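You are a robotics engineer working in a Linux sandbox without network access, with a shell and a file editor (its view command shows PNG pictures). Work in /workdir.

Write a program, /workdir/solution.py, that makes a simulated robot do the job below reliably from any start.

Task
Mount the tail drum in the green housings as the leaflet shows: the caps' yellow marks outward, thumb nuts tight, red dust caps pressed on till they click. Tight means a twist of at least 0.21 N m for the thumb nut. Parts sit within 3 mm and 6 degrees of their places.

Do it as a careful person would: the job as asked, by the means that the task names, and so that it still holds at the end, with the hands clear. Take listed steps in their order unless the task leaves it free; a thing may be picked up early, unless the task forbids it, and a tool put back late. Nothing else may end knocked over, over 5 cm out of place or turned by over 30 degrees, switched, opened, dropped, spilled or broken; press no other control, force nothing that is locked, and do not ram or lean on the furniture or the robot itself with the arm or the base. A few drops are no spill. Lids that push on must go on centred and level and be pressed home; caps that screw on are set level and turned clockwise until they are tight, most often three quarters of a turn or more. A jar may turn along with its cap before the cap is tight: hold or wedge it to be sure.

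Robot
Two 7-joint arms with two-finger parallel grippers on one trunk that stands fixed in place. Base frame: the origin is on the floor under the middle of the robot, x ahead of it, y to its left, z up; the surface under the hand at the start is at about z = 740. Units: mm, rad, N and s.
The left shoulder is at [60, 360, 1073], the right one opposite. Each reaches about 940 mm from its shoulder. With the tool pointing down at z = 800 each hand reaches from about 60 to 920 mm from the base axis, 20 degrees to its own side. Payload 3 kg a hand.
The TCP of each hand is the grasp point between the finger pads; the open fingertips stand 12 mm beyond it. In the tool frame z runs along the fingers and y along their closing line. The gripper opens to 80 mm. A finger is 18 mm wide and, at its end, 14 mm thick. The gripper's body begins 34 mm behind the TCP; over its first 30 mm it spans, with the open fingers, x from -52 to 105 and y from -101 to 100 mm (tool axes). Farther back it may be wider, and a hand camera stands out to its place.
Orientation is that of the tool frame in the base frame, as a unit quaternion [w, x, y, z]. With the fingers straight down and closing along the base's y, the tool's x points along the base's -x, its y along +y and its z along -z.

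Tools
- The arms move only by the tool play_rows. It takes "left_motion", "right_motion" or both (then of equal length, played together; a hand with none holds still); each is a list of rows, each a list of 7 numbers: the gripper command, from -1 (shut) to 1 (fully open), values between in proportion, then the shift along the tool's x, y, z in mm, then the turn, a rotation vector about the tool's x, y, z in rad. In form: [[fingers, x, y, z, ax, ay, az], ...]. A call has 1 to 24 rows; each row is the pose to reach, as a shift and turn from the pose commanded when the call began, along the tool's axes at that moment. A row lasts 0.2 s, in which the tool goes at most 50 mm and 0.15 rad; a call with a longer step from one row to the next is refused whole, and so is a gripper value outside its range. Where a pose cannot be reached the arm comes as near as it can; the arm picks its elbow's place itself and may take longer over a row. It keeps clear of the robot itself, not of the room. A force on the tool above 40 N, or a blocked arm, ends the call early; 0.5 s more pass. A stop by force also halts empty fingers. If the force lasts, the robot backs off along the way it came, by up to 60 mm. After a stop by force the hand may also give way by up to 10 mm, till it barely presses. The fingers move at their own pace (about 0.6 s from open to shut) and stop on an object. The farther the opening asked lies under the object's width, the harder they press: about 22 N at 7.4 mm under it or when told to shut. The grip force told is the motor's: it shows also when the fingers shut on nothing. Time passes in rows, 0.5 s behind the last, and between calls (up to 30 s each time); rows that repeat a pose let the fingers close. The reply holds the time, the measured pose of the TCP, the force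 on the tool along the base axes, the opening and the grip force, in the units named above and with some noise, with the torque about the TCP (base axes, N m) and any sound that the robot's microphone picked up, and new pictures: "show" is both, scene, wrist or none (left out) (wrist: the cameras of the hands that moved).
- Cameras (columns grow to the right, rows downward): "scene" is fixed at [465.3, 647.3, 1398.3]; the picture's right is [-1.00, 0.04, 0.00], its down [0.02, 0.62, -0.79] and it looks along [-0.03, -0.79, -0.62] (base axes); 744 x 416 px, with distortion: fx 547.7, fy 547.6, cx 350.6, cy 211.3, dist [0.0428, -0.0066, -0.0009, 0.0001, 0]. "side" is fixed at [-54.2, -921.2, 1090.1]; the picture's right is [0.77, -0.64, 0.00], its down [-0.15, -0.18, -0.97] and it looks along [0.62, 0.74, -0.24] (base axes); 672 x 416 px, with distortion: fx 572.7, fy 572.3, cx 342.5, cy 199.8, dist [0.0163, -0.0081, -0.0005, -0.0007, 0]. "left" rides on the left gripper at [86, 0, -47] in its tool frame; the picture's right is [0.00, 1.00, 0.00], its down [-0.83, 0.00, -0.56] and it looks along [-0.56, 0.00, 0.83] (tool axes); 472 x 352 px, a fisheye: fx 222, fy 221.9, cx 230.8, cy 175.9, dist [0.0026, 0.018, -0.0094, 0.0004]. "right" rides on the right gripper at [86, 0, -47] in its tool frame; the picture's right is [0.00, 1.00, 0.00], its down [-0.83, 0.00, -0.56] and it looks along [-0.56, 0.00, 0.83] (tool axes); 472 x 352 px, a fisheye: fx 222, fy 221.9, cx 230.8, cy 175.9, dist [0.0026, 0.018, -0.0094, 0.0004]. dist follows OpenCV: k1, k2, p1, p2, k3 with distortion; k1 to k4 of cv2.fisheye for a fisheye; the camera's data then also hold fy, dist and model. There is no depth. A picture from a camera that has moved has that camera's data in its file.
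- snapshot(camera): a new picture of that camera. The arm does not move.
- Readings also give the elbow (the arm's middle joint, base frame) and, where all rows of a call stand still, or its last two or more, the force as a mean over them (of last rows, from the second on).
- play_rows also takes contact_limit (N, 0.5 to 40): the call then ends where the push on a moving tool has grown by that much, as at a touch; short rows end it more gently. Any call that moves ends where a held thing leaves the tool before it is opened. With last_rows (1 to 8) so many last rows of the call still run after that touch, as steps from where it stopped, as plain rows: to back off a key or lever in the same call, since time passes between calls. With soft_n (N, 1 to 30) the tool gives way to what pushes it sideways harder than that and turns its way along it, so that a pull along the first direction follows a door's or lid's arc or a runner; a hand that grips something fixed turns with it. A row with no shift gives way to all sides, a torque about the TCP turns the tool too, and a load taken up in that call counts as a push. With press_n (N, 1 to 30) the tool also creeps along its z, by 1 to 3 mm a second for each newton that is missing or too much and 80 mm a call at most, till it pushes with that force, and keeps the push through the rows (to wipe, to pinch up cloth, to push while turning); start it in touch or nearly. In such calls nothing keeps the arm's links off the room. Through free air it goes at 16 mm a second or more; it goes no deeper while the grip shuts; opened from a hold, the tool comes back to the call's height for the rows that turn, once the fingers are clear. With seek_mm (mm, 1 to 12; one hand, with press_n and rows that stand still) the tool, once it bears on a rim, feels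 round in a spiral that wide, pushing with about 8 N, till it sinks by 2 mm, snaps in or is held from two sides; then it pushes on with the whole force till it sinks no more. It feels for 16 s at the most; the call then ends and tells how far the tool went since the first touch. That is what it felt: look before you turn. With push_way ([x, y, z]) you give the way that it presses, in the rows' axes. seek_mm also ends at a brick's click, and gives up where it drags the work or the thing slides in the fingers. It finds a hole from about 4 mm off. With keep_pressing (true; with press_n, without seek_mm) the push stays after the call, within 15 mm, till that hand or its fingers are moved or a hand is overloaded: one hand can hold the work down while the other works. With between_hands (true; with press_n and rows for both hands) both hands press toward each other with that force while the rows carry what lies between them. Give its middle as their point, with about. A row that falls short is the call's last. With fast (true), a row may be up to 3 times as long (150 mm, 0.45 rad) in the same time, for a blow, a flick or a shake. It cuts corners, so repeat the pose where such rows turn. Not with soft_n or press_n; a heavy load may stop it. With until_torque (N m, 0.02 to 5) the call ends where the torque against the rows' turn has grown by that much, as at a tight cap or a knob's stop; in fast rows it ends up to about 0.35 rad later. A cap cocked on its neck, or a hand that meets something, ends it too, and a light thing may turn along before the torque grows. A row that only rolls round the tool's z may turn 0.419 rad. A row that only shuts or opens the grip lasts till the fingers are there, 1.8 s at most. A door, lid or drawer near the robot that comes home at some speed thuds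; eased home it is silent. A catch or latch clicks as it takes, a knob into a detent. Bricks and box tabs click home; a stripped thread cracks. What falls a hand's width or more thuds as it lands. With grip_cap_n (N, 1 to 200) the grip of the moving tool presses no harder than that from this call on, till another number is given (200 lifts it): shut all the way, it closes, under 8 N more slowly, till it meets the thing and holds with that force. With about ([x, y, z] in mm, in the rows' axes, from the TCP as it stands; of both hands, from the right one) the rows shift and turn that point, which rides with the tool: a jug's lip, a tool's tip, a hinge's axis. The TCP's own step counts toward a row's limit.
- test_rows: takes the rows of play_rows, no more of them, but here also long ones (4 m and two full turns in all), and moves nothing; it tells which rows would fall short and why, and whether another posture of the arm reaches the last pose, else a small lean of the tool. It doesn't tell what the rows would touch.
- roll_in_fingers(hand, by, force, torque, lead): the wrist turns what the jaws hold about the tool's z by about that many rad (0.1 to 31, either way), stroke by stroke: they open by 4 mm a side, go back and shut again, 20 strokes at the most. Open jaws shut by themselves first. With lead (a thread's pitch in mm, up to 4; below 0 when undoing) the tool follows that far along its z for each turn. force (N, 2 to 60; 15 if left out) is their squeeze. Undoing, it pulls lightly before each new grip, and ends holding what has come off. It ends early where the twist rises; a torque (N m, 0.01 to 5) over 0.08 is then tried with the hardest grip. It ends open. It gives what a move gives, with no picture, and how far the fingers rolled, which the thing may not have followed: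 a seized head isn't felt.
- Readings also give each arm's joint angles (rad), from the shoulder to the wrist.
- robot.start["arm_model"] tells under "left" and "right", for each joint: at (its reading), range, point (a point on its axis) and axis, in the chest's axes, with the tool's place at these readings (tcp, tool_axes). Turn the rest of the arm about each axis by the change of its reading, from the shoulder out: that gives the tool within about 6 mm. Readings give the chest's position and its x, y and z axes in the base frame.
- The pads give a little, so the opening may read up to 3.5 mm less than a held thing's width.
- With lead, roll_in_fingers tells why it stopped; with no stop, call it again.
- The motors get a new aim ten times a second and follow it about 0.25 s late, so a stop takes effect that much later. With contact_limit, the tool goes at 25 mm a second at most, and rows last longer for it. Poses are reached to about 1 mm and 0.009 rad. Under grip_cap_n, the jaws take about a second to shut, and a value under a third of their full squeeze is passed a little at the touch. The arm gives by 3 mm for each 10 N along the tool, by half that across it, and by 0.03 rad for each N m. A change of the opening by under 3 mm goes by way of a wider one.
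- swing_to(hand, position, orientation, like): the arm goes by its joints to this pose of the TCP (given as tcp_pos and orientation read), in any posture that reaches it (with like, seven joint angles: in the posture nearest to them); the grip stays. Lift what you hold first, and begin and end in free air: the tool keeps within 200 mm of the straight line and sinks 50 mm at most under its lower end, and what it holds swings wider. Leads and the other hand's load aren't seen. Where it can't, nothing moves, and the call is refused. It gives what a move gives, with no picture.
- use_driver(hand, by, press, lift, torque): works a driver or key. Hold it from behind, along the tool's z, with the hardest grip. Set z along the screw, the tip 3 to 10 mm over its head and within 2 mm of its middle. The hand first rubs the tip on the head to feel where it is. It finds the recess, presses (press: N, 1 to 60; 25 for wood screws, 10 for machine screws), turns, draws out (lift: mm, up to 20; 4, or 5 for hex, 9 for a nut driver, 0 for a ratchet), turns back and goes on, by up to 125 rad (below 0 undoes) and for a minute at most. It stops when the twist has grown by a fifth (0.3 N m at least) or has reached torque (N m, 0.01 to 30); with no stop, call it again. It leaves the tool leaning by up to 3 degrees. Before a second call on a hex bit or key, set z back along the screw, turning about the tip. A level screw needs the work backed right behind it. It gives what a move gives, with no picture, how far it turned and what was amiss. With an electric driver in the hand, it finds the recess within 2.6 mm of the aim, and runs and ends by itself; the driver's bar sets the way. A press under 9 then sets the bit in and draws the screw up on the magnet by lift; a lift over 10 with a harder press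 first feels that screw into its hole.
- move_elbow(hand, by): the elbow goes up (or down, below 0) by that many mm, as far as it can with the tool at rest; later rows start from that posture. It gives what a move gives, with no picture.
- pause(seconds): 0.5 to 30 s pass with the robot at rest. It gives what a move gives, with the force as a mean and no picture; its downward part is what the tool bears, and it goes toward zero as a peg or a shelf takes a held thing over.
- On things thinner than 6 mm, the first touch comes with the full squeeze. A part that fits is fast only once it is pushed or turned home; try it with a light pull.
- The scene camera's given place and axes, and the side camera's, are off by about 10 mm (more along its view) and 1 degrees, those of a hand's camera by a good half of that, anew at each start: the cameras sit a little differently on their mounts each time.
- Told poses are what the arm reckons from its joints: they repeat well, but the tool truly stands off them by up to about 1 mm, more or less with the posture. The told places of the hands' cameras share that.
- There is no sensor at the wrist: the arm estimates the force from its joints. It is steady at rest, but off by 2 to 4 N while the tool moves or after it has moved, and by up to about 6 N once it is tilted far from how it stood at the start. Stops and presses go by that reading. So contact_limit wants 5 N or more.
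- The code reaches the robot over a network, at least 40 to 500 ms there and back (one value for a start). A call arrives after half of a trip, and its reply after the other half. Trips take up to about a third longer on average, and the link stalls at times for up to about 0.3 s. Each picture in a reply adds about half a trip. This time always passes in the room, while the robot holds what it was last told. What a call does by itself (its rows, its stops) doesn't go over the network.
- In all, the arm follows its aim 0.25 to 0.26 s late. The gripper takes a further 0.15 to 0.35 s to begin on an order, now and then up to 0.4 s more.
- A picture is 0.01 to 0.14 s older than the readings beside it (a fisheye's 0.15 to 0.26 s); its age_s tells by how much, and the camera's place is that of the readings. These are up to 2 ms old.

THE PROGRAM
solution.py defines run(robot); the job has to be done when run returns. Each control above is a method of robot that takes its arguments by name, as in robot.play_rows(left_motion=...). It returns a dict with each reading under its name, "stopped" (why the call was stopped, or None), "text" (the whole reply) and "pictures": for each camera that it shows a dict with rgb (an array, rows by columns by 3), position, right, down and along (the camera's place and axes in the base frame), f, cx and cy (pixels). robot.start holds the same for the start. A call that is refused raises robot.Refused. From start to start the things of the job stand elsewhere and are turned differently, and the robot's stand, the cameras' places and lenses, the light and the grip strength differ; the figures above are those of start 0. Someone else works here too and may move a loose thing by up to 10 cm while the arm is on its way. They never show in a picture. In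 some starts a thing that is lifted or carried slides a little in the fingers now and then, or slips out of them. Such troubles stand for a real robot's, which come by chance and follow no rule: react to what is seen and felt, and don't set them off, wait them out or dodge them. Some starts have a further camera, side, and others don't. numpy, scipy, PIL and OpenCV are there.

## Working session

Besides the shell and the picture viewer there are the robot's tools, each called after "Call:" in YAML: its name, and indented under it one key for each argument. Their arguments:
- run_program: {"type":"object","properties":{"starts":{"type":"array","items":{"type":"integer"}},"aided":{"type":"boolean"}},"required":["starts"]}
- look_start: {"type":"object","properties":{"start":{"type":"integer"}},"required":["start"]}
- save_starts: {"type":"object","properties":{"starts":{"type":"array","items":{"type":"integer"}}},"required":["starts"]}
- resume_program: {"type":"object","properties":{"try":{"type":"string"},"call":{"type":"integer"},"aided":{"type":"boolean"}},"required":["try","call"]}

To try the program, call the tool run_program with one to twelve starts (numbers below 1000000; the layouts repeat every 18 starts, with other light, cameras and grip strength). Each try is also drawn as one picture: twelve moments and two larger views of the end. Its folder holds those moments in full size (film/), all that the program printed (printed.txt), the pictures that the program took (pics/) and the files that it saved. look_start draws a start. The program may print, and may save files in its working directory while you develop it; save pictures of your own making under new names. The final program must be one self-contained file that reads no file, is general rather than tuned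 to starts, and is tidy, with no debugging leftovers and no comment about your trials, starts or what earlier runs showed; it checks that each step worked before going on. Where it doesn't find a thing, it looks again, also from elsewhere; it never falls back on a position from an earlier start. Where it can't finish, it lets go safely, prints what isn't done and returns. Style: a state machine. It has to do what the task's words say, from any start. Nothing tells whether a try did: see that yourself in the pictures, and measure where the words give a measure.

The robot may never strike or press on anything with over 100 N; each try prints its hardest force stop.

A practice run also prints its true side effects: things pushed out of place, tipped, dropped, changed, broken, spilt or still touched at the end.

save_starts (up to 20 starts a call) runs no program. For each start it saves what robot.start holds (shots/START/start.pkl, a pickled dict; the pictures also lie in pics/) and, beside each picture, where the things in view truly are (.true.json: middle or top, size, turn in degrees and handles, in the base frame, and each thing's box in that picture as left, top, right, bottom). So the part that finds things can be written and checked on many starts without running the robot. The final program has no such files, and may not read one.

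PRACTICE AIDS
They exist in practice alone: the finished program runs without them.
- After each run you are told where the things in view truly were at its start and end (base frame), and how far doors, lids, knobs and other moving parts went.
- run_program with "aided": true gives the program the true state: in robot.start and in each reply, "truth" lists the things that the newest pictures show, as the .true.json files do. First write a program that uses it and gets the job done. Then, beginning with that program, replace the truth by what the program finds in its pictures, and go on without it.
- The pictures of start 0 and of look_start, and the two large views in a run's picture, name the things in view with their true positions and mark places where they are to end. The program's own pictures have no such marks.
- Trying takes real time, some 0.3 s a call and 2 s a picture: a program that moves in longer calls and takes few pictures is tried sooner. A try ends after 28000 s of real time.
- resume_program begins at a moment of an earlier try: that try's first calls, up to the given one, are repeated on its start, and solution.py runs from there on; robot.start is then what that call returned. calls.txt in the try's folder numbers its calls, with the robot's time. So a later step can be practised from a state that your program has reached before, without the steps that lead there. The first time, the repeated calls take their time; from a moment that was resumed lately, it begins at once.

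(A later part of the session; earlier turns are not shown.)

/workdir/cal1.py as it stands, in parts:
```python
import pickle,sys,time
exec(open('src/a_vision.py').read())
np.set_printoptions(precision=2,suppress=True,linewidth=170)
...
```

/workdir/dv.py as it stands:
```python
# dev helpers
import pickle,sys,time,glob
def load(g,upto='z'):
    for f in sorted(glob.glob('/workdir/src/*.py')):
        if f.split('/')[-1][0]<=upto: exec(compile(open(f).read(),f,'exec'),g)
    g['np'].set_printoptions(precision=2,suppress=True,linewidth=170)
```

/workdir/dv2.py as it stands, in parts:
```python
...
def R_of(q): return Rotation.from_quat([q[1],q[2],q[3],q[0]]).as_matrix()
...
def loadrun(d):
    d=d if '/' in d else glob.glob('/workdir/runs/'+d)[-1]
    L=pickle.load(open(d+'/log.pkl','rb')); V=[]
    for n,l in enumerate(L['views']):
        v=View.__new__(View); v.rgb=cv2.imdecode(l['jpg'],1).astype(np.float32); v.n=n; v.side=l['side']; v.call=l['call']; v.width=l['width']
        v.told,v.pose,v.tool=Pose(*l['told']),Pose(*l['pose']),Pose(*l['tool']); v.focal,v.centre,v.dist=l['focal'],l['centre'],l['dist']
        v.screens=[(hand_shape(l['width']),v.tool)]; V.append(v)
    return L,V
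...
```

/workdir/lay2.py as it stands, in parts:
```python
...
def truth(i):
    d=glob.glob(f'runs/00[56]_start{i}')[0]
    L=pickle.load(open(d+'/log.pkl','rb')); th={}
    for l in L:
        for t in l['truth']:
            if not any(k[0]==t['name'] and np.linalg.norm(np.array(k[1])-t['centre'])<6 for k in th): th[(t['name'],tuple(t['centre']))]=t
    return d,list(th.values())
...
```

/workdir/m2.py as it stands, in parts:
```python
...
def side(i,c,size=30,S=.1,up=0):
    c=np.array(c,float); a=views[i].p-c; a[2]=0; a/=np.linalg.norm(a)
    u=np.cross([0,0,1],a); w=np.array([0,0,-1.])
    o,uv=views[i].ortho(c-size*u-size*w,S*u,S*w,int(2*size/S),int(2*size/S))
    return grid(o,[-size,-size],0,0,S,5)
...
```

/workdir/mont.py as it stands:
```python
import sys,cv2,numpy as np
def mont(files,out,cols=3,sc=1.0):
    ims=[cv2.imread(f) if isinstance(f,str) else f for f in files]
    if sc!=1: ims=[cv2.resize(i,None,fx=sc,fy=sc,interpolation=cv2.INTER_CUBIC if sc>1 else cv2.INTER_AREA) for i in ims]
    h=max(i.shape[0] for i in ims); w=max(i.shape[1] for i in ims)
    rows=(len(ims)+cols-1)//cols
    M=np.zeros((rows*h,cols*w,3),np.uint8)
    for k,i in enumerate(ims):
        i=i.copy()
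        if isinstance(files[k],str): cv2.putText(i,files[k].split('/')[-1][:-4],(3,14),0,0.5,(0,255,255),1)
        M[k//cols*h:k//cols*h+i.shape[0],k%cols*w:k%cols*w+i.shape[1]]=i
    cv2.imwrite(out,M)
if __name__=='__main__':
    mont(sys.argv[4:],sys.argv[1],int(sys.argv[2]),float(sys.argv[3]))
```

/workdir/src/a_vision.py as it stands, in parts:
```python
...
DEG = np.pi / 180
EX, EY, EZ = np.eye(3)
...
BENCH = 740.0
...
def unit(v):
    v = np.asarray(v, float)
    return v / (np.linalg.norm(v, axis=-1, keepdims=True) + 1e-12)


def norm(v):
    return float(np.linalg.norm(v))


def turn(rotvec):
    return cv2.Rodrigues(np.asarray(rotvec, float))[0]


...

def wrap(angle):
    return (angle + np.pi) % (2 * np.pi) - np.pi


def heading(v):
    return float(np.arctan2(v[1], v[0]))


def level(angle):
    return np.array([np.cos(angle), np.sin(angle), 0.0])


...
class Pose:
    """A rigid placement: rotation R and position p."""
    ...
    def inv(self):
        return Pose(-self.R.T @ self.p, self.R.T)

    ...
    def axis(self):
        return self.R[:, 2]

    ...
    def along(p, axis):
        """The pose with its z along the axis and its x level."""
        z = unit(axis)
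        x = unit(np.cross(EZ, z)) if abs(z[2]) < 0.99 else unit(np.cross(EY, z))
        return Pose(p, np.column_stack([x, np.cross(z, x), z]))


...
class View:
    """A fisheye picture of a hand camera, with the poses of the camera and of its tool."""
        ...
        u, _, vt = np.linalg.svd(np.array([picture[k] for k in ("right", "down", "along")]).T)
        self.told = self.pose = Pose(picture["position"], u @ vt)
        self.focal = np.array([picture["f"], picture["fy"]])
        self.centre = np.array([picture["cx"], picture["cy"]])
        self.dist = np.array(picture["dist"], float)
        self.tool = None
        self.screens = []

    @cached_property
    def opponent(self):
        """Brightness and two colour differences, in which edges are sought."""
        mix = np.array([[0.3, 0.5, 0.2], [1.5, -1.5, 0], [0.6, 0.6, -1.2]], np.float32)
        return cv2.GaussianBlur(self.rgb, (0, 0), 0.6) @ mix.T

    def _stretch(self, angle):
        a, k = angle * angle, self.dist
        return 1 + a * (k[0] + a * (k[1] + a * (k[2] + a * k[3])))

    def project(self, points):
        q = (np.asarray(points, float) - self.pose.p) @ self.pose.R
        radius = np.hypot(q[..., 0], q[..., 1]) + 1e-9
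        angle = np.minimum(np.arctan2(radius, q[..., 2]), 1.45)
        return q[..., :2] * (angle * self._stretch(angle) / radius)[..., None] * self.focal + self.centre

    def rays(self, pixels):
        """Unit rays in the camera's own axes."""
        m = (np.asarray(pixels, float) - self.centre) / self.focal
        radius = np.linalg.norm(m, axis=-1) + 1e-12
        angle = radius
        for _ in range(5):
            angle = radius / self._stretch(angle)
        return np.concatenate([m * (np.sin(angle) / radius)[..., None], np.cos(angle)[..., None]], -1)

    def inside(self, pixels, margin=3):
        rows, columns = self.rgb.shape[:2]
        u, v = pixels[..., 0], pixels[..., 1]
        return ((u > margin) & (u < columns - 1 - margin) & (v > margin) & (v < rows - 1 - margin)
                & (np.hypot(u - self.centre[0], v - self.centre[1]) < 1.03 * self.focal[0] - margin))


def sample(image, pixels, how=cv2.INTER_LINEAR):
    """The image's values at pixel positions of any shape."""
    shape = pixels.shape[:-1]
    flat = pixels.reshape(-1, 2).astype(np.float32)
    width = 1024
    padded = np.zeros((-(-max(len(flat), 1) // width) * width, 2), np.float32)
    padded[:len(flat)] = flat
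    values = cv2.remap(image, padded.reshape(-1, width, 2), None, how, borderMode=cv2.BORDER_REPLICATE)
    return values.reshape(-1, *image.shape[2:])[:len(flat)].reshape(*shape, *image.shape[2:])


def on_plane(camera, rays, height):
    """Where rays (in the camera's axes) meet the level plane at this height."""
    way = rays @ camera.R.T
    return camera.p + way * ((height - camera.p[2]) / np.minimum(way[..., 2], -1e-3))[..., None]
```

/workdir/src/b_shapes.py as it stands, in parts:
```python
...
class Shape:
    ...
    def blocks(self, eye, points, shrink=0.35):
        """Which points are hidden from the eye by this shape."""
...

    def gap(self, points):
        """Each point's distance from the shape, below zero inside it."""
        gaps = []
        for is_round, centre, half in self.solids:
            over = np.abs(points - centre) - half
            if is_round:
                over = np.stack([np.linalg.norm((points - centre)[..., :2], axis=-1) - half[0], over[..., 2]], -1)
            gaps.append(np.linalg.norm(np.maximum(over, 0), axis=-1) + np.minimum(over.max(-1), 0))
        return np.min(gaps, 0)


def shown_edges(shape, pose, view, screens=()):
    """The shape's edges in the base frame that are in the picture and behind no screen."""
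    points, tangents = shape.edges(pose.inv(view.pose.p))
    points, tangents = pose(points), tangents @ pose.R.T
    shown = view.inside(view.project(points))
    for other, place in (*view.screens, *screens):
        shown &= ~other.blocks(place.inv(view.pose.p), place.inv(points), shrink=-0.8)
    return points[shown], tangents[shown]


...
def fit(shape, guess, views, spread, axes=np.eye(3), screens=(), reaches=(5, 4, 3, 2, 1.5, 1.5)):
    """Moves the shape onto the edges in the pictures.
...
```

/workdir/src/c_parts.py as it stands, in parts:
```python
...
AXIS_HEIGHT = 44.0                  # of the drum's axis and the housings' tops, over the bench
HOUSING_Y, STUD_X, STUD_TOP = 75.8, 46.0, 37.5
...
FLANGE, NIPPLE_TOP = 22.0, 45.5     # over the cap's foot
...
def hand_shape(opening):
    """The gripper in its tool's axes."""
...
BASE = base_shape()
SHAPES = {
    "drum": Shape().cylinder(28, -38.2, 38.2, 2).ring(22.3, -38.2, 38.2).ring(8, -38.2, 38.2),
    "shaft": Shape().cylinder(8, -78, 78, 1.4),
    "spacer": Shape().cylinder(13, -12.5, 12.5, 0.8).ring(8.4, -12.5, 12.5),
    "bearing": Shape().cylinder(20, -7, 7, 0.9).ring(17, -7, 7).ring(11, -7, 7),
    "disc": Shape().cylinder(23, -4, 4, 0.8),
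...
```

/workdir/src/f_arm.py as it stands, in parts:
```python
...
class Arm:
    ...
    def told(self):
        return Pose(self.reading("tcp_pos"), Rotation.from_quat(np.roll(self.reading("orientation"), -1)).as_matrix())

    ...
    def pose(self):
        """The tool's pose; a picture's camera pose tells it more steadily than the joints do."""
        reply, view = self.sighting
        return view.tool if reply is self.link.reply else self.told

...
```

Call:
run_program:
  starts: [0,1,3,16]
  aided: true

```text
start 0: the program ran to its end; ended at 33 s after 11 calls; force stops 0; side effects: none; picture: runs/008_start0/film.png
truly, at the start (base frame, mm): tail drum middle [415.0, -58.0, 786.0], turned -93.0 degrees; drum shaft middle [408.0, -218.0, 768.0], turned -93.0 degrees; brass spacer middle [476.0, 193.0, 753.0], turned -19.0 degrees; ball bearing middle [320.0, -119.0, 760.0], turned 147.0 degrees; end disc middle [396.0, 107.0, 780.0], turned -85.0 degrees; housing cap middle [602.0, 172.0, 763.0], turned 97.0 degrees; brass spacer middle [603.0, -478.0, 753.0], turned 124.0 degrees; ball bearing middle [497.0, -475.0, 760.0], turned -78.0 degrees; end disc middle [383.0, -445.0, 780.0], turned -77.0 degrees; housing cap middle [700.0, -442.0, 763.0], turned 166.0 degrees; dust cap middle [326.0, 173.0, 748.0], turned 107.0 degrees; thumb nut middle [426.0, 36.0, 747.0], turned -176.0 degrees; thumb nut middle [588.0, 34.0, 747.0], turned -27.0 degrees; dust cap middle [669.0, -208.0, 748.0], turned -77.0 degrees; thumb nut middle [556.0, -302.0, 747.0], turned -168.0 degrees; thumb nut middle [490.0, -380.0, 747.0], turned 74.0 degrees
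truly, at the end (base frame, mm): tail drum middle [415.0, -58.0, 786.0], turned -93.0 degrees; drum shaft middle [408.0, -218.0, 768.0], turned -93.0 degrees; brass spacer middle [476.0, 193.0, 753.0], turned -19.0 degrees; ball bearing middle [320.0, -119.0, 760.0], turned 147.0 degrees; end disc middle [396.0, 107.0, 780.0], turned -85.0 degrees; housing cap middle [602.0, 172.0, 763.0], turned 97.0 degrees; brass spacer middle [603.0, -478.0, 753.0], turned 124.0 degrees; ball bearing middle [497.0, -475.0, 760.0], turned -78.0 degrees; end disc middle [383.0, -445.0, 780.0], turned -77.0 degrees; housing cap middle [700.0, -442.0, 763.0], turned 166.0 degrees; dust cap middle [326.0, 173.0, 748.0], turned 107.0 degrees; thumb nut middle [426.0, 36.0, 747.0], turned -176.0 degrees; thumb nut middle [588.0, 34.0, 747.0], turned -27.0 degrees; dust cap middle [669.0, -208.0, 748.0], turned -77.0 degrees; thumb nut middle [556.0, -302.0, 747.0], turned -168.0 degrees; thumb nut middle [490.0, -380.0, 747.0], turned 74.0 degrees
left [ 2.2  -1.12  8.24] [ 85.9    0.02 -47.54]
right [-0.1  -0.45  6.56] [ 85.68   0.03 -48.12]

start 1: the program ran to its end; ended at 28 s after 11 calls; force stops 0; side effects: none; picture: runs/008_start1/film.png
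truly, at the start (base frame, mm): tail drum middle [658.0, 234.0, 768.0], turned 162.0 degrees; drum shaft middle [594.0, -57.0, 768.0], turned -90.0 degrees; brass spacer middle [773.0, 347.0, 753.0], turned 60.0 degrees; ball bearing middle [473.0, 292.0, 760.0], turned -3.0 degrees; end disc middle [535.0, 189.0, 780.0], turned -95.0 degrees; housing cap middle [782.0, 156.0, 763.0], turned -109.0 degrees; brass spacer middle [665.0, -437.0, 753.0], turned 65.0 degrees; ball bearing middle [715.0, -344.0, 760.0], turned 125.0 degrees; end disc middle [559.0, -285.0, 780.0], turned -98.0 degrees; housing cap middle [695.0, -239.0, 763.0], turned 120.0 degrees; dust cap middle [695.0, 297.0, 748.0], turned 168.0 degrees; thumb nut middle [735.0, 279.0, 747.0], turned 10.0 degrees; thumb nut middle [674.0, 349.0, 747.0], turned -84.0 degrees; dust cap middle [516.0, -410.0, 748.0], turned -166.0 degrees; thumb nut middle [828.0, -405.0, 747.0], turned -97.0 degrees; thumb nut middle [774.0, -347.0, 747.0], turned -57.0 degrees
truly, at the end (base frame, mm): tail drum middle [658.0, 234.0, 768.0], turned 162.0 degrees; drum shaft middle [594.0, -57.0, 768.0], turned -90.0 degrees; brass spacer middle [773.0, 347.0, 753.0], turned 60.0 degrees; ball bearing middle [473.0, 292.0, 760.0], turned -3.0 degrees; end disc middle [535.0, 189.0, 780.0], turned -95.0 degrees; housing cap middle [782.0, 156.0, 763.0], turned -109.0 degrees; brass spacer middle [665.0, -437.0, 753.0], turned 65.0 degrees; ball bearing middle [715.0, -344.0, 760.0], turned 125.0 degrees; end disc middle [559.0, -285.0, 780.0], turned -98.0 degrees; housing cap middle [695.0, -239.0, 763.0], turned 120.0 degrees; dust cap middle [695.0, 297.0, 748.0], turned 168.0 degrees; thumb nut middle [735.0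, 279.0, 747.0], turned 10.0 degrees; thumb nut middle [674.0, 349.0, 747.0], turned -84.0 degrees; dust cap middle [516.0, -410.0, 748.0], turned -166.0 degrees; thumb nut middle [828.0, -405.0, 747.0], turned -97.0 degrees; thumb nut middle [774.0, -347.0, 747.0], turned -57.0 degrees
left [  4.59   3.47 -19.24] [ 82.94  -0.03 -43.71]
right [-0.24 -2.9   1.71] [ 86.27   0.13 -48.17]

start 3: the program ran to its end; ended at 29 s after 11 calls; force stops 0; side effects: none; picture: runs/008_start3/film.png
truly, at the start (base frame, mm): tail drum middle [558.0, 420.0, 768.0], turned 172.0 degrees; drum shaft middle [319.0, 9.0, 768.0], turned -82.0 degrees; brass spacer middle [622.0, 292.0, 753.0], turned -84.0 degrees; ball bearing middle [471.0, 337.0, 751.0], turned 1.0 degrees; end disc middle [439.0, 262.0, 780.0], turned -89.0 degrees; housing cap middle [514.0, 299.0, 763.0], turned 176.0 degrees; brass spacer middle [733.0, -204.0, 753.0], turned 4.0 degrees; ball bearing middle [419.0, -167.0, 760.0], turned 65.0 degrees; end disc middle [330.0, -279.0, 780.0], turned -100.0 degrees; housing cap middle [538.0, -214.0, 763.0], turned -17.0 degrees; dust cap middle [460.0, 215.0, 748.0], turned 176.0 degrees; thumb nut middle [337.0, 273.0, 747.0], turned 2.0 degrees; thumb nut middle [641.0, 162.0, 747.0], turned 24.0 degrees; dust cap middle [754.0, -196.0, 748.0], turned -139.0 degrees; thumb nut middle [440.0, -236.0, 747.0], turned -2.0 degrees; thumb nut middle [640.0, 49.0, 747.0], turned -61.0 degrees
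truly, at the end (base frame, mm): tail drum middle [558.0, 420.0, 768.0], turned 172.0 degrees; drum shaft middle [319.0, 9.0, 768.0], turned -82.0 degrees; brass spacer middle [622.0, 292.0, 753.0], turned -84.0 degrees; ball bearing middle [471.0, 337.0, 751.0], turned 1.0 degrees; end disc middle [439.0, 262.0, 780.0], turned -89.0 degrees; housing cap middle [514.0, 299.0, 763.0], turned 176.0 degrees; brass spacer middle [733.0, -204.0, 753.0], turned 4.0 degrees; ball bearing middle [419.0, -167.0, 760.0], turned 65.0 degrees; end disc middle [330.0, -279.0, 780.0], turned -100.0 degrees; housing cap middle [538.0, -214.0, 763.0], turned -17.0 degrees; dust cap middle [460.0, 215.0, 748.0], turned 176.0 degrees; thumb nut middle [337.0, 273.0, 747.0], turned 2.0 degrees; thumb nut middle [641.0, 162.0, 747.0], turned 24.0 degrees; dust cap middle [754.0, -196.0, 748.0], turned -139.0 degrees; thumb nut middle [440.0, -236.0, 747.0], turned -2.0 degrees; thumb nut middle [640.0, 49.0, 747.0], turned -61.0 degrees
left [14.75  5.25  4.45] [ 86.06   0.13 -47.87]
right [ 3.59 -1.08  2.65] [ 85.5   -0.06 -48.55]

start 16: the program ran to its end; ended at 31 s after 11 calls; force stops 0; side effects: none; picture: runs/008_start16/film.png
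truly, at the start (base frame, mm): tail drum middle [380.0, 129.0, 786.0], turned -91.0 degrees; drum shaft middle [377.0, -31.0, 768.0], turned -91.0 degrees; brass spacer middle [343.0, 376.0, 753.0], turned -45.0 degrees; ball bearing middle [522.0, 284.0, 760.0], turned -151.0 degrees; end disc middle [430.0, 277.0, 780.0], turned -79.0 degrees; housing cap middle [577.0, 374.0, 763.0], turned 46.0 degrees; brass spacer middle [542.0, -345.0, 753.0], turned -28.0 degrees; ball bearing middle [366.0, -181.0, 760.0], turned 12.0 degrees; end disc middle [521.0, -265.0, 780.0], turned -66.0 degrees; housing cap middle [680.0, -302.0, 763.0], turned 81.0 degrees; dust cap middle [467.0, -10.0, 748.0], turned -7.0 degrees; thumb nut middle [667.0, 144.0, 747.0], turned -64.0 degrees; thumb nut middle [565.0, 178.0, 747.0], turned -21.0 degrees; dust cap middle [708.0, 70.0, 748.0], turned 132.0 degrees; thumb nut middle [417.0, -344.0, 747.0], turned 91.0 degrees; thumb nut middle [721.0, -223.0, 747.0], turned -65.0 degrees
truly, at the end (base frame, mm): tail drum middle [380.0, 129.0, 786.0], turned -91.0 degrees; drum shaft middle [377.0, -31.0, 768.0], turned -91.0 degrees; brass spacer middle [343.0, 376.0, 753.0], turned -45.0 degrees; ball bearing middle [522.0, 284.0, 760.0], turned -151.0 degrees; end disc middle [430.0, 277.0, 780.0], turned -79.0 degrees; housing cap middle [577.0, 374.0, 763.0], turned 46.0 degrees; brass spacer middle [542.0, -345.0, 753.0], turned -28.0 degrees; ball bearing middle [366.0, -181.0, 760.0], turned 12.0 degrees; end disc middle [521.0, -265.0, 780.0], turned -66.0 degrees; housing cap middle [680.0, -302.0, 763.0], turned 81.0 degrees; dust cap middle [467.0, -10.0, 748.0], turned -7.0 degrees; thumb nut middle [667.0,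 144.0, 747.0], turned -64.0 degrees; thumb nut middle [565.0, 178.0, 747.0], turned -21.0 degrees; dust cap middle [708.0, 70.0, 748.0], turned 132.0 degrees; thumb nut middle [417.0, -344.0, 747.0], turned 91.0 degrees; thumb nut middle [721.0, -223.0, 747.0], turned -65.0 degrees
left [-0.03  5.91 -2.26] [ 85.96   0.17 -47.68]
right [-3.35 -5.51 15.79] [ 85.85  -0.35 -48.31]
```

```bash
cd /workdir && cat > m6.py <<'EOF'
from dv import *; load(globals()); exec(open('dv2.py').read())
ims=[]
for s in (0,1,3,16):
    L,V=loadrun(f'008_start{s}')
    for v in V[-4:-2]:
        row=[]
        for sd in (-1,1):
            y=sd*(v.width/2+np.arange(-4,22,.1)); z=np.arange(16,-16,-.1)
            P=np.stack([np.full((len(z),len(y)),9.),*np.meshgrid(y,z)],-1)
            o=sample(v.rgb,v.project(v.tool(P)),cv2.INTER_CUBIC).clip(0,255); o=(255*(o/255)**.6).astype(np.uint8)[:,:,::-1].copy()
            for yy in (40,140,180): o[::4,yy]=(0,255,0)
            for zz in (40,60,160,260): o[zz,::4]=(0,255,0)
            row.append(o)
        ims.append(np.hstack([row[0][:,::-1],row[1]]))
mont(ims,'v/a.png',4,0.9)
EOF
python m6.py
```

```text
(no output)
```

View /workdir/v/a.png

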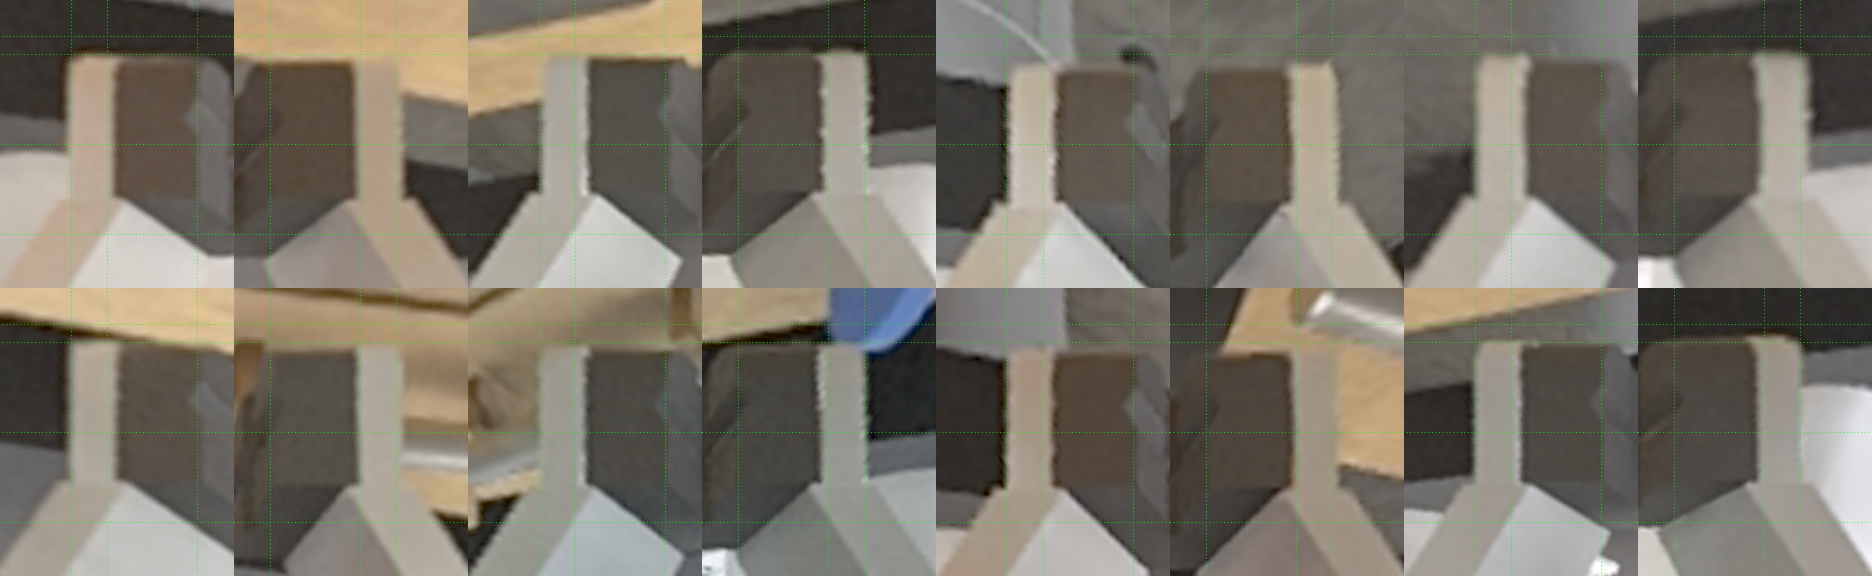

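```bash
cd /workdir && cat >> dv2.py <<'EOF'
KIND={'tail drum':'drum','drum shaft':'shaft','brass spacer':'spacer','ball bearing':'bearing','end disc':'disc','housing cap':'cap','thumb nut':'nut','dust cap':'dust cap'}
def truth_pose(t):
    k=KIND[t['name']]; c=np.array(t['centre'],float)
    if k=='cap': return Pose(c-[0,0,23],turn(EZ*(t['yaw']-90)*DEG))
    if k in('nut','dust cap') or (k=='bearing' and c[2]<756): return Pose(c)
    return Pose.along(c,level(t['yaw']*DEG))
def dataset(i,tags=('high',)):
    d=glob.glob(f'/workdir/runs/00[56]_start{i}')[0]; cal=pickle.load(open('/workdir/v/cal.pkl','rb')); V=[]
    for l in pickle.load(open(d+'/log.pkl','rb')):
        if l['tag'] in tags:
            h=l['cam']; v=View(l['pic']); x=cal[d[9:],h]; v.pose=v.told@Pose(x[:3],turn(x[3:]/100)); v.side=h
            v.tool=Pose(l['last'][h+'_tcp_pos'],R_of(l['last'][h+'_orientation'])); v.screens=[(hand_shape(80),v.tool)]; V.append(v)
    return V,[(KIND[t['name']],truth_pose(t)) for t in pickle.load(open('/workdir/v/truth.pkl','rb'))[i]]
EOF
cat > m7.py <<'EOF'
from dv import *; load(globals()); exec(open('dv2.py').read())
uv=np.stack(np.meshgrid(np.arange(472),np.arange(352)),-1).astype(float)
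F={}; woods=[]
for i in range(18):
    V,T=dataset(i)
    for v in V:
        l=np.log(cv2.GaussianBlur(v.rgb,(0,0),.7)+6); f=np.stack([l[...,0]-l[...,1],l[...,1]-l[...,2],l[...,1]],-1)
        rays=v.rays(uv); P=on_plane(v.pose,rays,BENCH)
        m=v.inside(uv)&(f[...,0]>.08)&(f[...,0]<.5)&(f[...,1]>.2)&(f[...,1]<.85)&(np.linalg.norm(P-v.pose.p,axis=-1)<500)
        w=np.median(f[m],0); woods.append([*w,m.mean()]); f-=w
        free=m.copy()
        for k,p in T:
            c=v.project(p([0,0,15]) if k=='cap' else p.p)
            if norm(v.pose.p-p.p)>450 or not v.inside(c,25) or c[1]>225: continue
            x,y=c.astype(int); sl=np.s_[max(0,y-45):y+45,max(0,x-45):x+45]; Q=v.pose(rays[sl].reshape(-1,3)*900)
            hit=SHAPES[k].blocks(p.inv(v.pose.p),p.inv(Q),2.5)
            F.setdefault(k,[]).append(f[sl].reshape(-1,3)[hit])
        F.setdefault('wood',[]).append(f[m][::40])
print(np.percentile(woods,[0,5,50,95,100],axis=0))
ims=[]
for k,f in F.items():
    f=np.vstack(f); print(k,len(f),np.percentile(f,[5,25,50,75,95],axis=0).T.round(2).tolist())
    H=np.histogram2d(f[:,1],f[:,0],bins=100,range=[[-1.5,1.5],[-1,1.4]])[0][::-1]; H=cv2.resize((255*(H/H.max())**.3).astype(np.uint8),(300,300),interpolation=0); H=cv2.applyColorMap(H,cv2.COLORMAP_INFERNO)
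    for a in np.arange(-1,1.5,.2): H[::4,min(299,int((a+1)/2.4*300))]=(90,90,90) if abs(a)>.01 else (255,255,255)
    for a in np.arange(-1.4,1.5,.2): H[int((1.5-a)/3*300),::4]=(90,90,90) if abs(a)>.01 else (255,255,255)
    cv2.putText(H,k,(3,14),0,.5,(0,255,255)); ims.append(H)
mont(ims,'v/a.png',5)
EOF
python m7.py
```

```text
[[0.16 0.33 4.54 0.1 ]
 [0.18 0.34 4.62 0.18]
 [0.24 0.39 4.84 0.33]
 [0.31 0.45 5.04 0.43]
 [0.32 0.47 5.11 0.47]]
spacer 15811 [[-0.17, -0.06, 0.01, 0.07, 0.17], [-0.09, 0.24, 0.42, 0.53, 0.71], [-0.82, -0.45, -0.18, 0.22, 0.6]]
disc 28930 [[-0.64, -0.57, -0.5, -0.4, -0.2], [-0.94, -0.88, -0.83, -0.77, -0.6], [-0.96, -0.76, -0.57, -0.35, -0.07]]
dust cap 3488 [[0.36, 0.58, 0.69, 0.76, 0.86], [-0.31, -0.25, -0.19, -0.06, 0.14], [-1.33, -0.89, -0.66, -0.48, -0.12]]
wood 192024 [[-0.04, -0.02, 0.0, 0.02, 0.04], [-0.1, -0.03, -0.0, 0.03, 0.08], [-0.49, -0.14, 0.0, 0.1, 0.21]]
drum 97085 [[-0.23, -0.21, -0.2, -0.19, -0.12], [-0.36, -0.34, -0.33, -0.3, -0.19], [-1.2, -0.92, -0.75, -0.6, 0.04]]
shaft 39015 [[-0.24, -0.21, -0.19, -0.17, -0.1], [-0.37, -0.33, -0.3, -0.27, -0.18], [-0.35, -0.12, 0.1, 0.36, 0.64]]
bearing 24329 [[-0.23, -0.19, -0.09, 0.08, 0.29], [-0.37, -0.31, -0.23, -0.07, 0.15], [-0.77, -0.42, -0.17, 0.19, 0.63]]
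nut 23999 [[-0.22, -0.03, 0.01, 0.03, 0.13], [-0.23, 0.3, 0.37, 0.44, 0.7], [-0.92, -0.48, -0.23, 0.18, 0.65]]
cap 105527 [[-0.62, -0.55, -0.5, -0.41, -0.09], [-0.24, -0.2, -0.17, -0.08, 0.33], [-0.83, -0.32, -0.13, 0.01, 0.22]]
```

View /workdir/v/a.png

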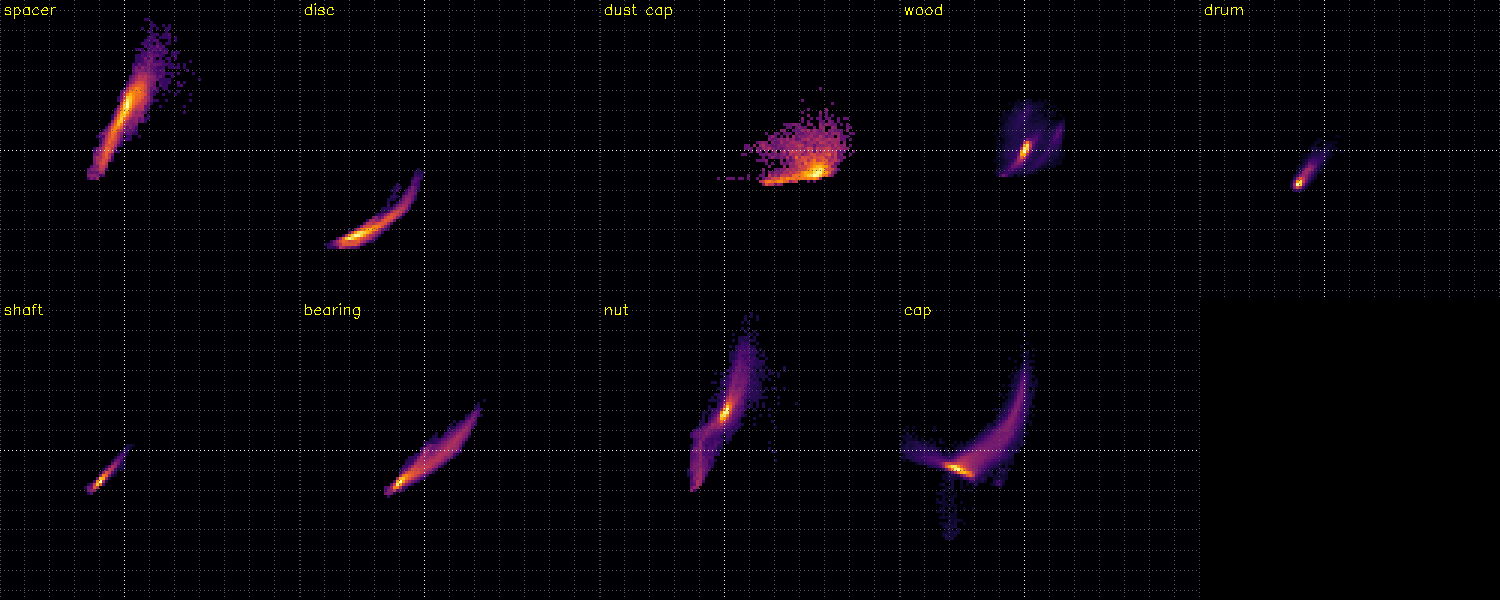

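```bash
cd /workdir && python - <<'EOF'
s=open('src/a_vision.py').read()
s=s.replace('''    def _stretch(self''','''    @cached_property
    def tints(self):
        """How well each pixel matches each material, judged against the bench's own colour."""
        log = np.log(cv2.GaussianBlur(self.rgb, (0, 0), 0.7) + 6)
        tone = np.stack([log[..., 0] - log[..., 1], log[..., 1] - log[..., 2], log[..., 1]], -1)
        wood = np.array([0.24, 0.39, 4.84], np.float32)
        for width in (0.14, 0.08):
            near = (np.abs(tone - wood) < [width, 1.4 * width, 1]).all(-1)
            if near.mean() > 0.03:
                wood = np.median(tone[near], 0)
        red, yellow, light = np.moveaxis(tone - wood, -1, 0)
        grey = ramp(np.hypot(red + 0.2, yellow + 0.33), 0.24, 0.13)
        glare = ramp(self.rgb[..., :2].min(-1), 225, 245)
        return {
            "wood": ramp(np.hypot(red, 0.7 * (yellow - 0.02)), 0.17, 0.09),
            "brass": np.maximum(ramp(yellow - 1.3 * red, 0.1, 0.24) * ramp(red, -0.3, -0.2), 0.8 * glare),
            "grey": grey,
            "black": grey * ramp(light, -0.15, -0.45),
            "steel": np.maximum(grey, ramp(red, 0.1, 0.2) * ramp(red - yellow, 0.55, 0.35) * ramp(yellow - 1.3 * red, 0.1, 0)),
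            "green": ramp(red, -0.27, -0.38) * ramp(yellow, -0.55, -0.42),
            "blue": ramp(yellow, -0.45, -0.62) * ramp(red, -0.18, -0.3),
            "red": ramp(red, 0.25, 0.45) * ramp(red - yellow, 0.3, 0.5),
        }

    def shows(self, points):
        """Which points are in the picture and not behind the hand."""
        flat = points.reshape(-1, 3)
        shown = self.inside(self.project(flat))
        for shape, place in self.screens:
            shown[shown] = ~shape.blocks(place.inv(self.pose.p), place.inv(flat[shown]), shrink=-0.8)
        return shown.reshape(points.shape[:-1])

    @cached_property
    def clear(self):
        """A map that is 1 where the picture shows the room and not the hand."""
        rows, columns = self.rgb.shape[:2]
        pixels = np.stack(np.meshgrid(np.arange(0.5, columns, 2), np.arange(0.5, rows, 2)), -1)
        return cv2.resize(self.shows(self.pose(self.rays(pixels) * 200)).astype(np.float32), (columns, rows))

    def _stretch(self''')
s=s.replace('''def wrap(angle)''','''def ramp(value, zero, one):
    return np.clip((value - zero) / (one - zero), 0, 1)


def wrap(angle)''')
s=s.replace('''    width = 1024
    padded = np.zeros((-(-max(len(flat), 1) // width) * width, 2), np.float32)''','''    width = 256
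    padded = np.zeros((-(-max(len(flat), 1) // width) * width, 2), np.float32)''')
open('src/a_vision.py','w').write(s)
EOF
cat > src/e_find.py <<'EOF'


# ---------------------------------------------------------------- finding things

COUNTS = {"drum": 1, "shaft": 1, "spacer": 2, "bearing": 2, "disc": 2, "cap": 2, "nut": 4, "dust cap": 2}
TINTS = {"drum": "black", "shaft": "grey", "spacer": "brass", "bearing": "steel", "disc": "blue",
         "cap": "green", "nut": "brass", "dust cap": "red"}
# How a part can rest: the height of its origin over the bench, and whether its z is upright.
RESTS = {
    "drum": ((28, False), (46.5, False)),
    "shaft": ((28, False), (8, False)),
    "spacer": ((13, False), (12.5, True)),
    "bearing": ((20, False), (7, True)),
    "disc": ((40, False), (4, True)),
    "cap": ((0, True),),
    "nut": ((7.5, True),),
    "dust cap": ((8, True),),
}
CELL = 3.0
FAN = np.array([level(angle)[:2] for angle in np.arange(20) * np.pi / 10])


@dataclass(eq=False)
class Part:
    """A part of the kit where it was last seen."""
    kind: str
    pose: Pose
    merit: float = 1.0

    @property
    def shape(self):
        return SHAPES[self.kind]

    @property
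    def upright(self):
        return abs(self.pose.axis[2]) > 0.7


def resting(kind, spot, height, upright, yaw):
    place = [spot[0], spot[1], BENCH + height]
    return Pose(place, turn(yaw * EZ)) if upright else Pose.along(place, level(yaw))


def floor_grid(centre, half):
    xs, ys = (c + np.arange(-h, h + 1, CELL) for c, h in zip(centre, half))
    return np.stack([*np.meshgrid(xs, ys, indexing="ij"), np.full((len(xs), len(ys)), BENCH)], -1)


def plan_view(views, points, tints):
    """The tints at the points as the views agree on them, the nearer views counting more."""
    total, weights = np.zeros((*points.shape[:-1], len(tints))), np.full(points.shape[:-1], 1e-3)
    for view in views:
        pixels = view.project(points)
        weight = sample(view.clear, pixels) * (250 / np.linalg.norm(points - view.pose.p, axis=-1).clip(200)) ** 4
        total += weight[..., None] * np.stack([sample(view.tints[tint], pixels) for tint in tints], -1)
        weights += weight
    return np.moveaxis(total / weights[..., None], -1, 0).astype(np.float32)


def best_views(views, point, count=4):
    """The nearest views that show this place."""
    around = point + np.array([[0, 0, 0], [12, 0, 0], [-12, 0, 0], [0, 12, 0], [0, -12, 0]])
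    showing = [view for view in views if sample(view.clear, view.project(around)).mean() > 0.7]
    showing.sort(key=lambda view: norm(view.pose.p - point))
    return [view for view in showing[:count] if norm(view.pose.p - point) < 1.6 * norm(showing[0].pose.p - point)]


def colour_match(kind, poses, views):
    """For each pose: how much more the part's colour lies in its outline than around it, and the wood around it."""
    cloud = SHAPES[kind].core
    points = np.array([pose(cloud) for pose in poses])
    sums = np.zeros((5, len(poses)))
    for view in views:
        pixels = view.project(points)
        margin = 1.5 + 3.5 * view.focal[0] / norm(view.pose.p - poses[0].p)
        outermost = (pixels @ FAN.T).argmax(1)
        around = np.take_along_axis(pixels, outermost[..., None], 1) + margin * FAN
        around = np.concatenate([around, (around + np.roll(around, 1, 1)) / 2], 1)
        inner, outer = sample(view.clear, pixels), sample(view.clear, around)
        own = view.tints[TINTS[kind]]
        sums += [(sample(own, pixels) * inner).sum(1), inner.sum(1), (sample(own, around) * outer).sum(1),
                 (sample(view.tints["wood"], around) * outer).sum(1), outer.sum(1)]
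    return sums[0] / (sums[1] + 3) - sums[2] / (sums[4] + 1), sums[3] / (sums[4] + 1)


def slide_onto(kind, spot, rest, views):
    """The resting pose near the spot whose outline best holds the part's colour."""
    turns = kind == "cap" or not rest[1]
    size = np.ptp(SHAPES[kind].core, axis=0).max()
    state, step, swing = np.array([*spot, 0.0]), size / 8, 15 * DEG
    for stage in range(6):
        yaws = ((-1, 0, 1) if stage else range(12)) if turns else (0,)
        trials = state + np.array(list(itertools.product((0, -1, 1), (0, -1, 1), yaws))) * [step, step, swing]
        poses = [resting(kind, trial, *rest, trial[2]) for trial in trials]
        contrast, wood = colour_match(kind, poses, views)
        best = contrast.argmax()
        state, step, swing = trials[best], step * 0.6, swing * 0.65
    return poses[best], contrast[best], wood[best]


def marks_outward(pose, views):
    """The cap's pose, turned end for end if its yellow marks are on the other side."""
    strip = np.array([[x, 13.7, FLANGE] for x in (-54, -46, -38, -30, 30, 38, 46, 54)])
    options = [pose, Pose(pose.p, pose.R @ turn(np.pi * EZ))]
    return max(options, key=lambda option: plan_view(views, option(strip), ["brass"]).mean())


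def fit_resting(kind, guess, views, off=3.0):
    """Fits a part that rests at a known height."""
    upright = abs(guess.axis[2]) > 0.7
    if kind == "cap":
        guess = marks_outward(guess, views)
    swing = 0.01 if upright and kind != "cap" else 2.5 * off
    return fit(SHAPES[kind], guess, views, [off, off, 0.4, 0.3, 0.3, swing])


def find_parts(kind, views, centre, half, ignore=lambda spot: False):
    """Parts of one kind in a rectangle of the bench, the likeliest first."""
    grid, found = floor_grid(centre, half), []
    radius = min(np.ptp(SHAPES[kind].core, axis=0).min() / 2, 12) / CELL
    for rest in RESTS[kind]:
        lift = EZ * (rest[0] or FLANGE)
        own = plan_view(views, grid + lift, [TINTS[kind]])[0]
        blob = cv2.GaussianBlur(own, (0, 0), 0.6 * radius + 0.4) - cv2.GaussianBlur(own, (0, 0), 3 * radius + 3)
        peaks = np.argwhere((blob == ndimage.maximum_filter(blob, 9)) & (blob > 0.1))
        peaks = [tuple(peak) for peak in peaks if not ignore(grid[tuple(peak)])]
        trials = []
        for peak in sorted(peaks, key=lambda peak: -blob[peak])[:40]:
            near = best_views(views, grid[peak] + lift)
            if near:
                pose, contrast, wood = slide_onto(kind, grid[peak][:2], rest, near)
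                trials.append((contrast * ramp(wood, 0, 0.5), pose, near))
        for colour, pose, near in sorted(trials, key=lambda trial: -trial[0])[:3 * COUNTS[kind] + 3]:
            if colour > 0.15:
                result = fit_resting(kind, pose, near)
                contrast, wood = colour_match(kind, [result.pose], near)
                found.append(Part(kind, result.pose, float(contrast[0] * ramp(wood[0], 0, 0.5) * result.support)))
    return distinct(found)


def distinct(parts):
    """The parts without the poorer of any two that would fill the same room."""
    kept = []
    for part in sorted(parts, key=lambda part: -part.merit):
        points = part.pose(part.shape.core)
        if not any(np.mean(other.shape.gap(other.pose.inv(points)) < 3) > 0.2 for other in kept):
            kept.append(part)
    return kept


def find_base(views):
    """The base plate with its two housings, its y toward the robot's left."""
    grid = floor_grid((550, 0), (400, 500))
    green, grey = plan_view(views, grid + EZ * (AXIS_HEIGHT - 8), ["green", "grey"])
    kernel_grid, best = floor_grid((0, 0), (120, 120)), (0, None)
    for yaw in np.arange(-88, 90, 4) * DEG:
        x, y, _ = np.abs(np.moveaxis(kernel_grid @ turn(yaw * EZ), -1, 0))
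        housings, plate = (x < 58) & (np.abs(y - HOUSING_Y) < 16), (x < 45) & (y < 35)
        score = (cv2.filter2D(green, -1, housings.astype(np.float32) / housings.sum())
                 * cv2.filter2D(grey, -1, plate.astype(np.float32) / plate.sum()))
        if score.max() > best[0]:
            best = score.max(), Pose(grid.reshape(-1, 3)[score.argmax()] + EZ * AXIS_HEIGHT, turn(yaw * EZ))
    if best[0] < 0.3:
        return None
    near = best_views(views, best[1].p, 6)
    return fit(BASE, best[1], near, [6, 6, 0.5, 0.2, 0.2, 4], reaches=(8, 6, 4, 3, 2, 1.5))
EOF
python - <<'EOF'
s=open('/workdir/src/b_shapes.py').read()
s=s.replace('''    def gap(self, points):''','''    @cached_property
    def core(self):
        """Some sixty points spread through the shape, a little inside its skin."""
        cloud = self.cloud
        picked, distance = [], np.linalg.norm(cloud - cloud.mean(0), axis=1)
        for _ in range(60):
            picked.append(cloud[distance.argmax()])
            distance = np.minimum(distance, np.linalg.norm(cloud - picked[-1], axis=1))
        return picked - 1.2 * unit(picked - cloud.mean(0))

    def gap(self, points):''')
s=s.replace('''    shown = view.inside(view.project(points))
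    for other, place in (*view.screens, *screens):''','''    shown = view.shows(points)
    for other, place in screens:''')
open('/workdir/src/b_shapes.py','w').write(s)
EOF
cat > td.py <<'EOF'
from dv import *; load(globals()); exec(open('dv2.py').read())
for i in eval(sys.argv[1]):
    V,T=dataset(i); t=time.time()
    b=find_base(V); out=[]
    ign=lambda s:(np.abs(b.pose.inv(s)[:2])<[70,115]).all()
    P=distinct([p for k in COUNTS for p in find_parts(k,V,(b.pose.p[0]-70,b.pose.p[1]),(300,480),ign)])
    for k in COUNTS:
        tr=[p for kk,p in T if kk==k]; good=[];bad=[]
        for p in P:
            if p.kind==k:
                q=min(tr,key=lambda q:norm(q.p-p.pose.p)); e=norm(q.p-p.pose.p)
                a=np.degrees(np.arccos(min(1,abs(q.R[:,0]@p.pose.R[:,0] if k=='cap' else q.axis@p.pose.axis))))
                if k=='cap' and q.R[:,1]@p.pose.R[:,1]<0: a=180-a
                (good if e<7 else bad).append((p.merit,e,a))
        out.append('%s %s%s/%s'%(k[:3],'' if len(good)==len(tr) else 'MISS ','%.2f'%min(good)[0] if good else '-','%.2f'%max(bad)[0] if bad else '-')+''.join(' !%.0fmm%.0fd'%g[1:] for g in good if g[1]>3.5 or g[2]>8))
    print(i,b.pose.p[:2].round(),'%.0f %.2f'%(heading(b.pose.R[:,0])/DEG,b.support),' | '.join(out),'%.0fs'%(time.time()-t))
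EOF
export OMP_NUM_THREADS=1 OPENBLAS_NUM_THREADS=1; (python td.py "range(9)" > v/o1.txt 2>&1 &  python td.py "range(9,18)" > v/o2.txt 2>&1; wait); cat v/o1.txt v/o2.txt
```

```text
0 [ 560. -130.] 0 0.53 dru 0.53/0.10 | sha 0.50/0.25 | spa 0.46/0.28 | bea 0.27/0.16 !7mm43d | dis 0.51/0.06 | cap MISS 0.40/0.23 | nut 0.49/0.31 | dus 0.45/- 10s
1 [710. -32.] -0 0.65 dru 0.62/0.10 | sha MISS -/0.31 | spa 0.36/- !3mm90d | bea 0.25/0.15 !5mm46d | dis 0.59/0.04 | cap 0.32/0.03 | nut 0.29/0.03 !4mm0d !4mm0d | dus 0.42/- 10s
2 [609.  70.] -0 0.59 dru 0.41/0.13 !5mm0d | sha 0.50/0.29 | spa 0.47/0.21 | bea 0.17/0.18 !3mm22d | dis 0.50/0.05 | cap MISS 0.55/0.17 | nut 0.35/0.07 | dus 0.50/- 10s
3 [510.  70.] -0 0.55 dru 0.62/0.11 | sha MISS -/0.23 | spa 0.40/- !6mm90d | bea 0.17/0.24 !5mm0d | dis 0.56/0.07 | cap 0.47/- | nut 0.52/- | dus MISS 0.57/- 10s
4 [559. -32.] 0 0.59 dru 0.58/0.13 | sha MISS -/0.37 | spa 0.47/- | bea 0.31/0.17 | dis 0.57/0.04 | cap 0.44/- | nut 0.42/- | dus 0.53/- 10s
5 [560.  19.] 0 0.61 dru 0.64/0.14 | sha 0.48/0.21 | spa 0.45/- | bea 0.32/0.18 | dis 0.54/0.06 | cap 0.41/- | nut 0.57/- | dus 0.55/0.03 11s
6 [508.  68.] -0 0.52 dru 0.53/0.14 | sha MISS -/0.22 | spa 0.43/- !4mm0d | bea MISS 0.15/0.21 !6mm69d | dis 0.46/0.06 | cap 0.42/- | nut 0.39/- | dus 0.41/- 9s
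7 [561. -79.] -0 0.60 dru 0.56/0.12 | sha 0.59/0.38 | spa 0.51/- | bea 0.33/0.11 | dis 0.54/0.05 | cap 0.40/- | nut 0.56/- | dus 0.55/- 10s
8 [561. -32.] -0 0.53 dru 0.57/0.11 | sha MISS -/0.27 | spa 0.43/- | bea 0.39/0.22 | dis 0.52/0.05 | cap 0.43/- | nut 0.55/- | dus 0.51/- !4mm0d 10s
9 [562. -31.] -0 0.58 dru 0.56/0.12 | sha MISS -/0.36 | spa 0.38/- | bea 0.30/0.18 | dis 0.53/0.06 | cap 0.31/0.03 | nut 0.50/- | dus 0.51/- 10s
10 [558.  19.] 0 0.53 dru 0.64/0.12 | sha 0.39/0.17 | spa MISS 0.47/- | bea 0.31/0.16 | dis 0.53/0.04 | cap 0.38/- | nut 0.47/0.23 | dus 0.47/0.04 10s
11 [ 510. -131.] 0 0.55 dru 0.52/0.10 | sha 0.50/0.44 | spa 0.36/- !1mm8d | bea 0.25/0.17 !1mm9d | dis 0.54/0.05 | cap 0.46/- | nut 0.46/- | dus 0.38/- 9s
12 [511. -31.] -0 0.53 dru 0.62/0.10 | sha MISS -/0.34 | spa 0.47/- | bea 0.32/0.33 !4mm4d | dis 0.61/0.08 | cap 0.49/- | nut 0.53/- !4mm0d | dus 0.58/- 10s
13 [609.  18.] -0 0.52 dru 0.59/0.11 | sha 0.42/0.30 | spa 0.45/- | bea 0.26/0.14 | dis 0.50/0.05 | cap 0.44/- | nut 0.40/0.05 !4mm0d !4mm0d | dus 0.53/- 10s
14 [510. -79.] -0 0.54 dru 0.43/0.11 | sha 0.49/0.38 | spa MISS 0.56/- | bea 0.24/0.14 !3mm17d | dis 0.57/0.08 | cap 0.39/- | nut 0.43/0.27 | dus 0.38/- 11s
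15 [508.  69.] -0 0.56 dru 0.60/0.10 | sha MISS -/0.18 | spa 0.50/- | bea 0.29/0.23 | dis 0.49/0.07 | cap 0.42/- | nut 0.45/- | dus 0.45/- 9s
16 [560.  19.] -1 0.56 dru 0.59/0.12 | sha 0.46/0.34 | spa 0.47/- | bea 0.36/0.14 | dis 0.51/0.05 | cap 0.39/- | nut 0.57/- | dus 0.57/- 10s
17 [659.  18.] -0 0.57 dru 0.54/0.10 | sha 0.42/0.34 | spa 0.50/0.08 | bea 0.38/0.14 | dis 0.62/0.05 | cap 0.48/- | nut 0.57/0.08 | dus 0.58/- 11s
```

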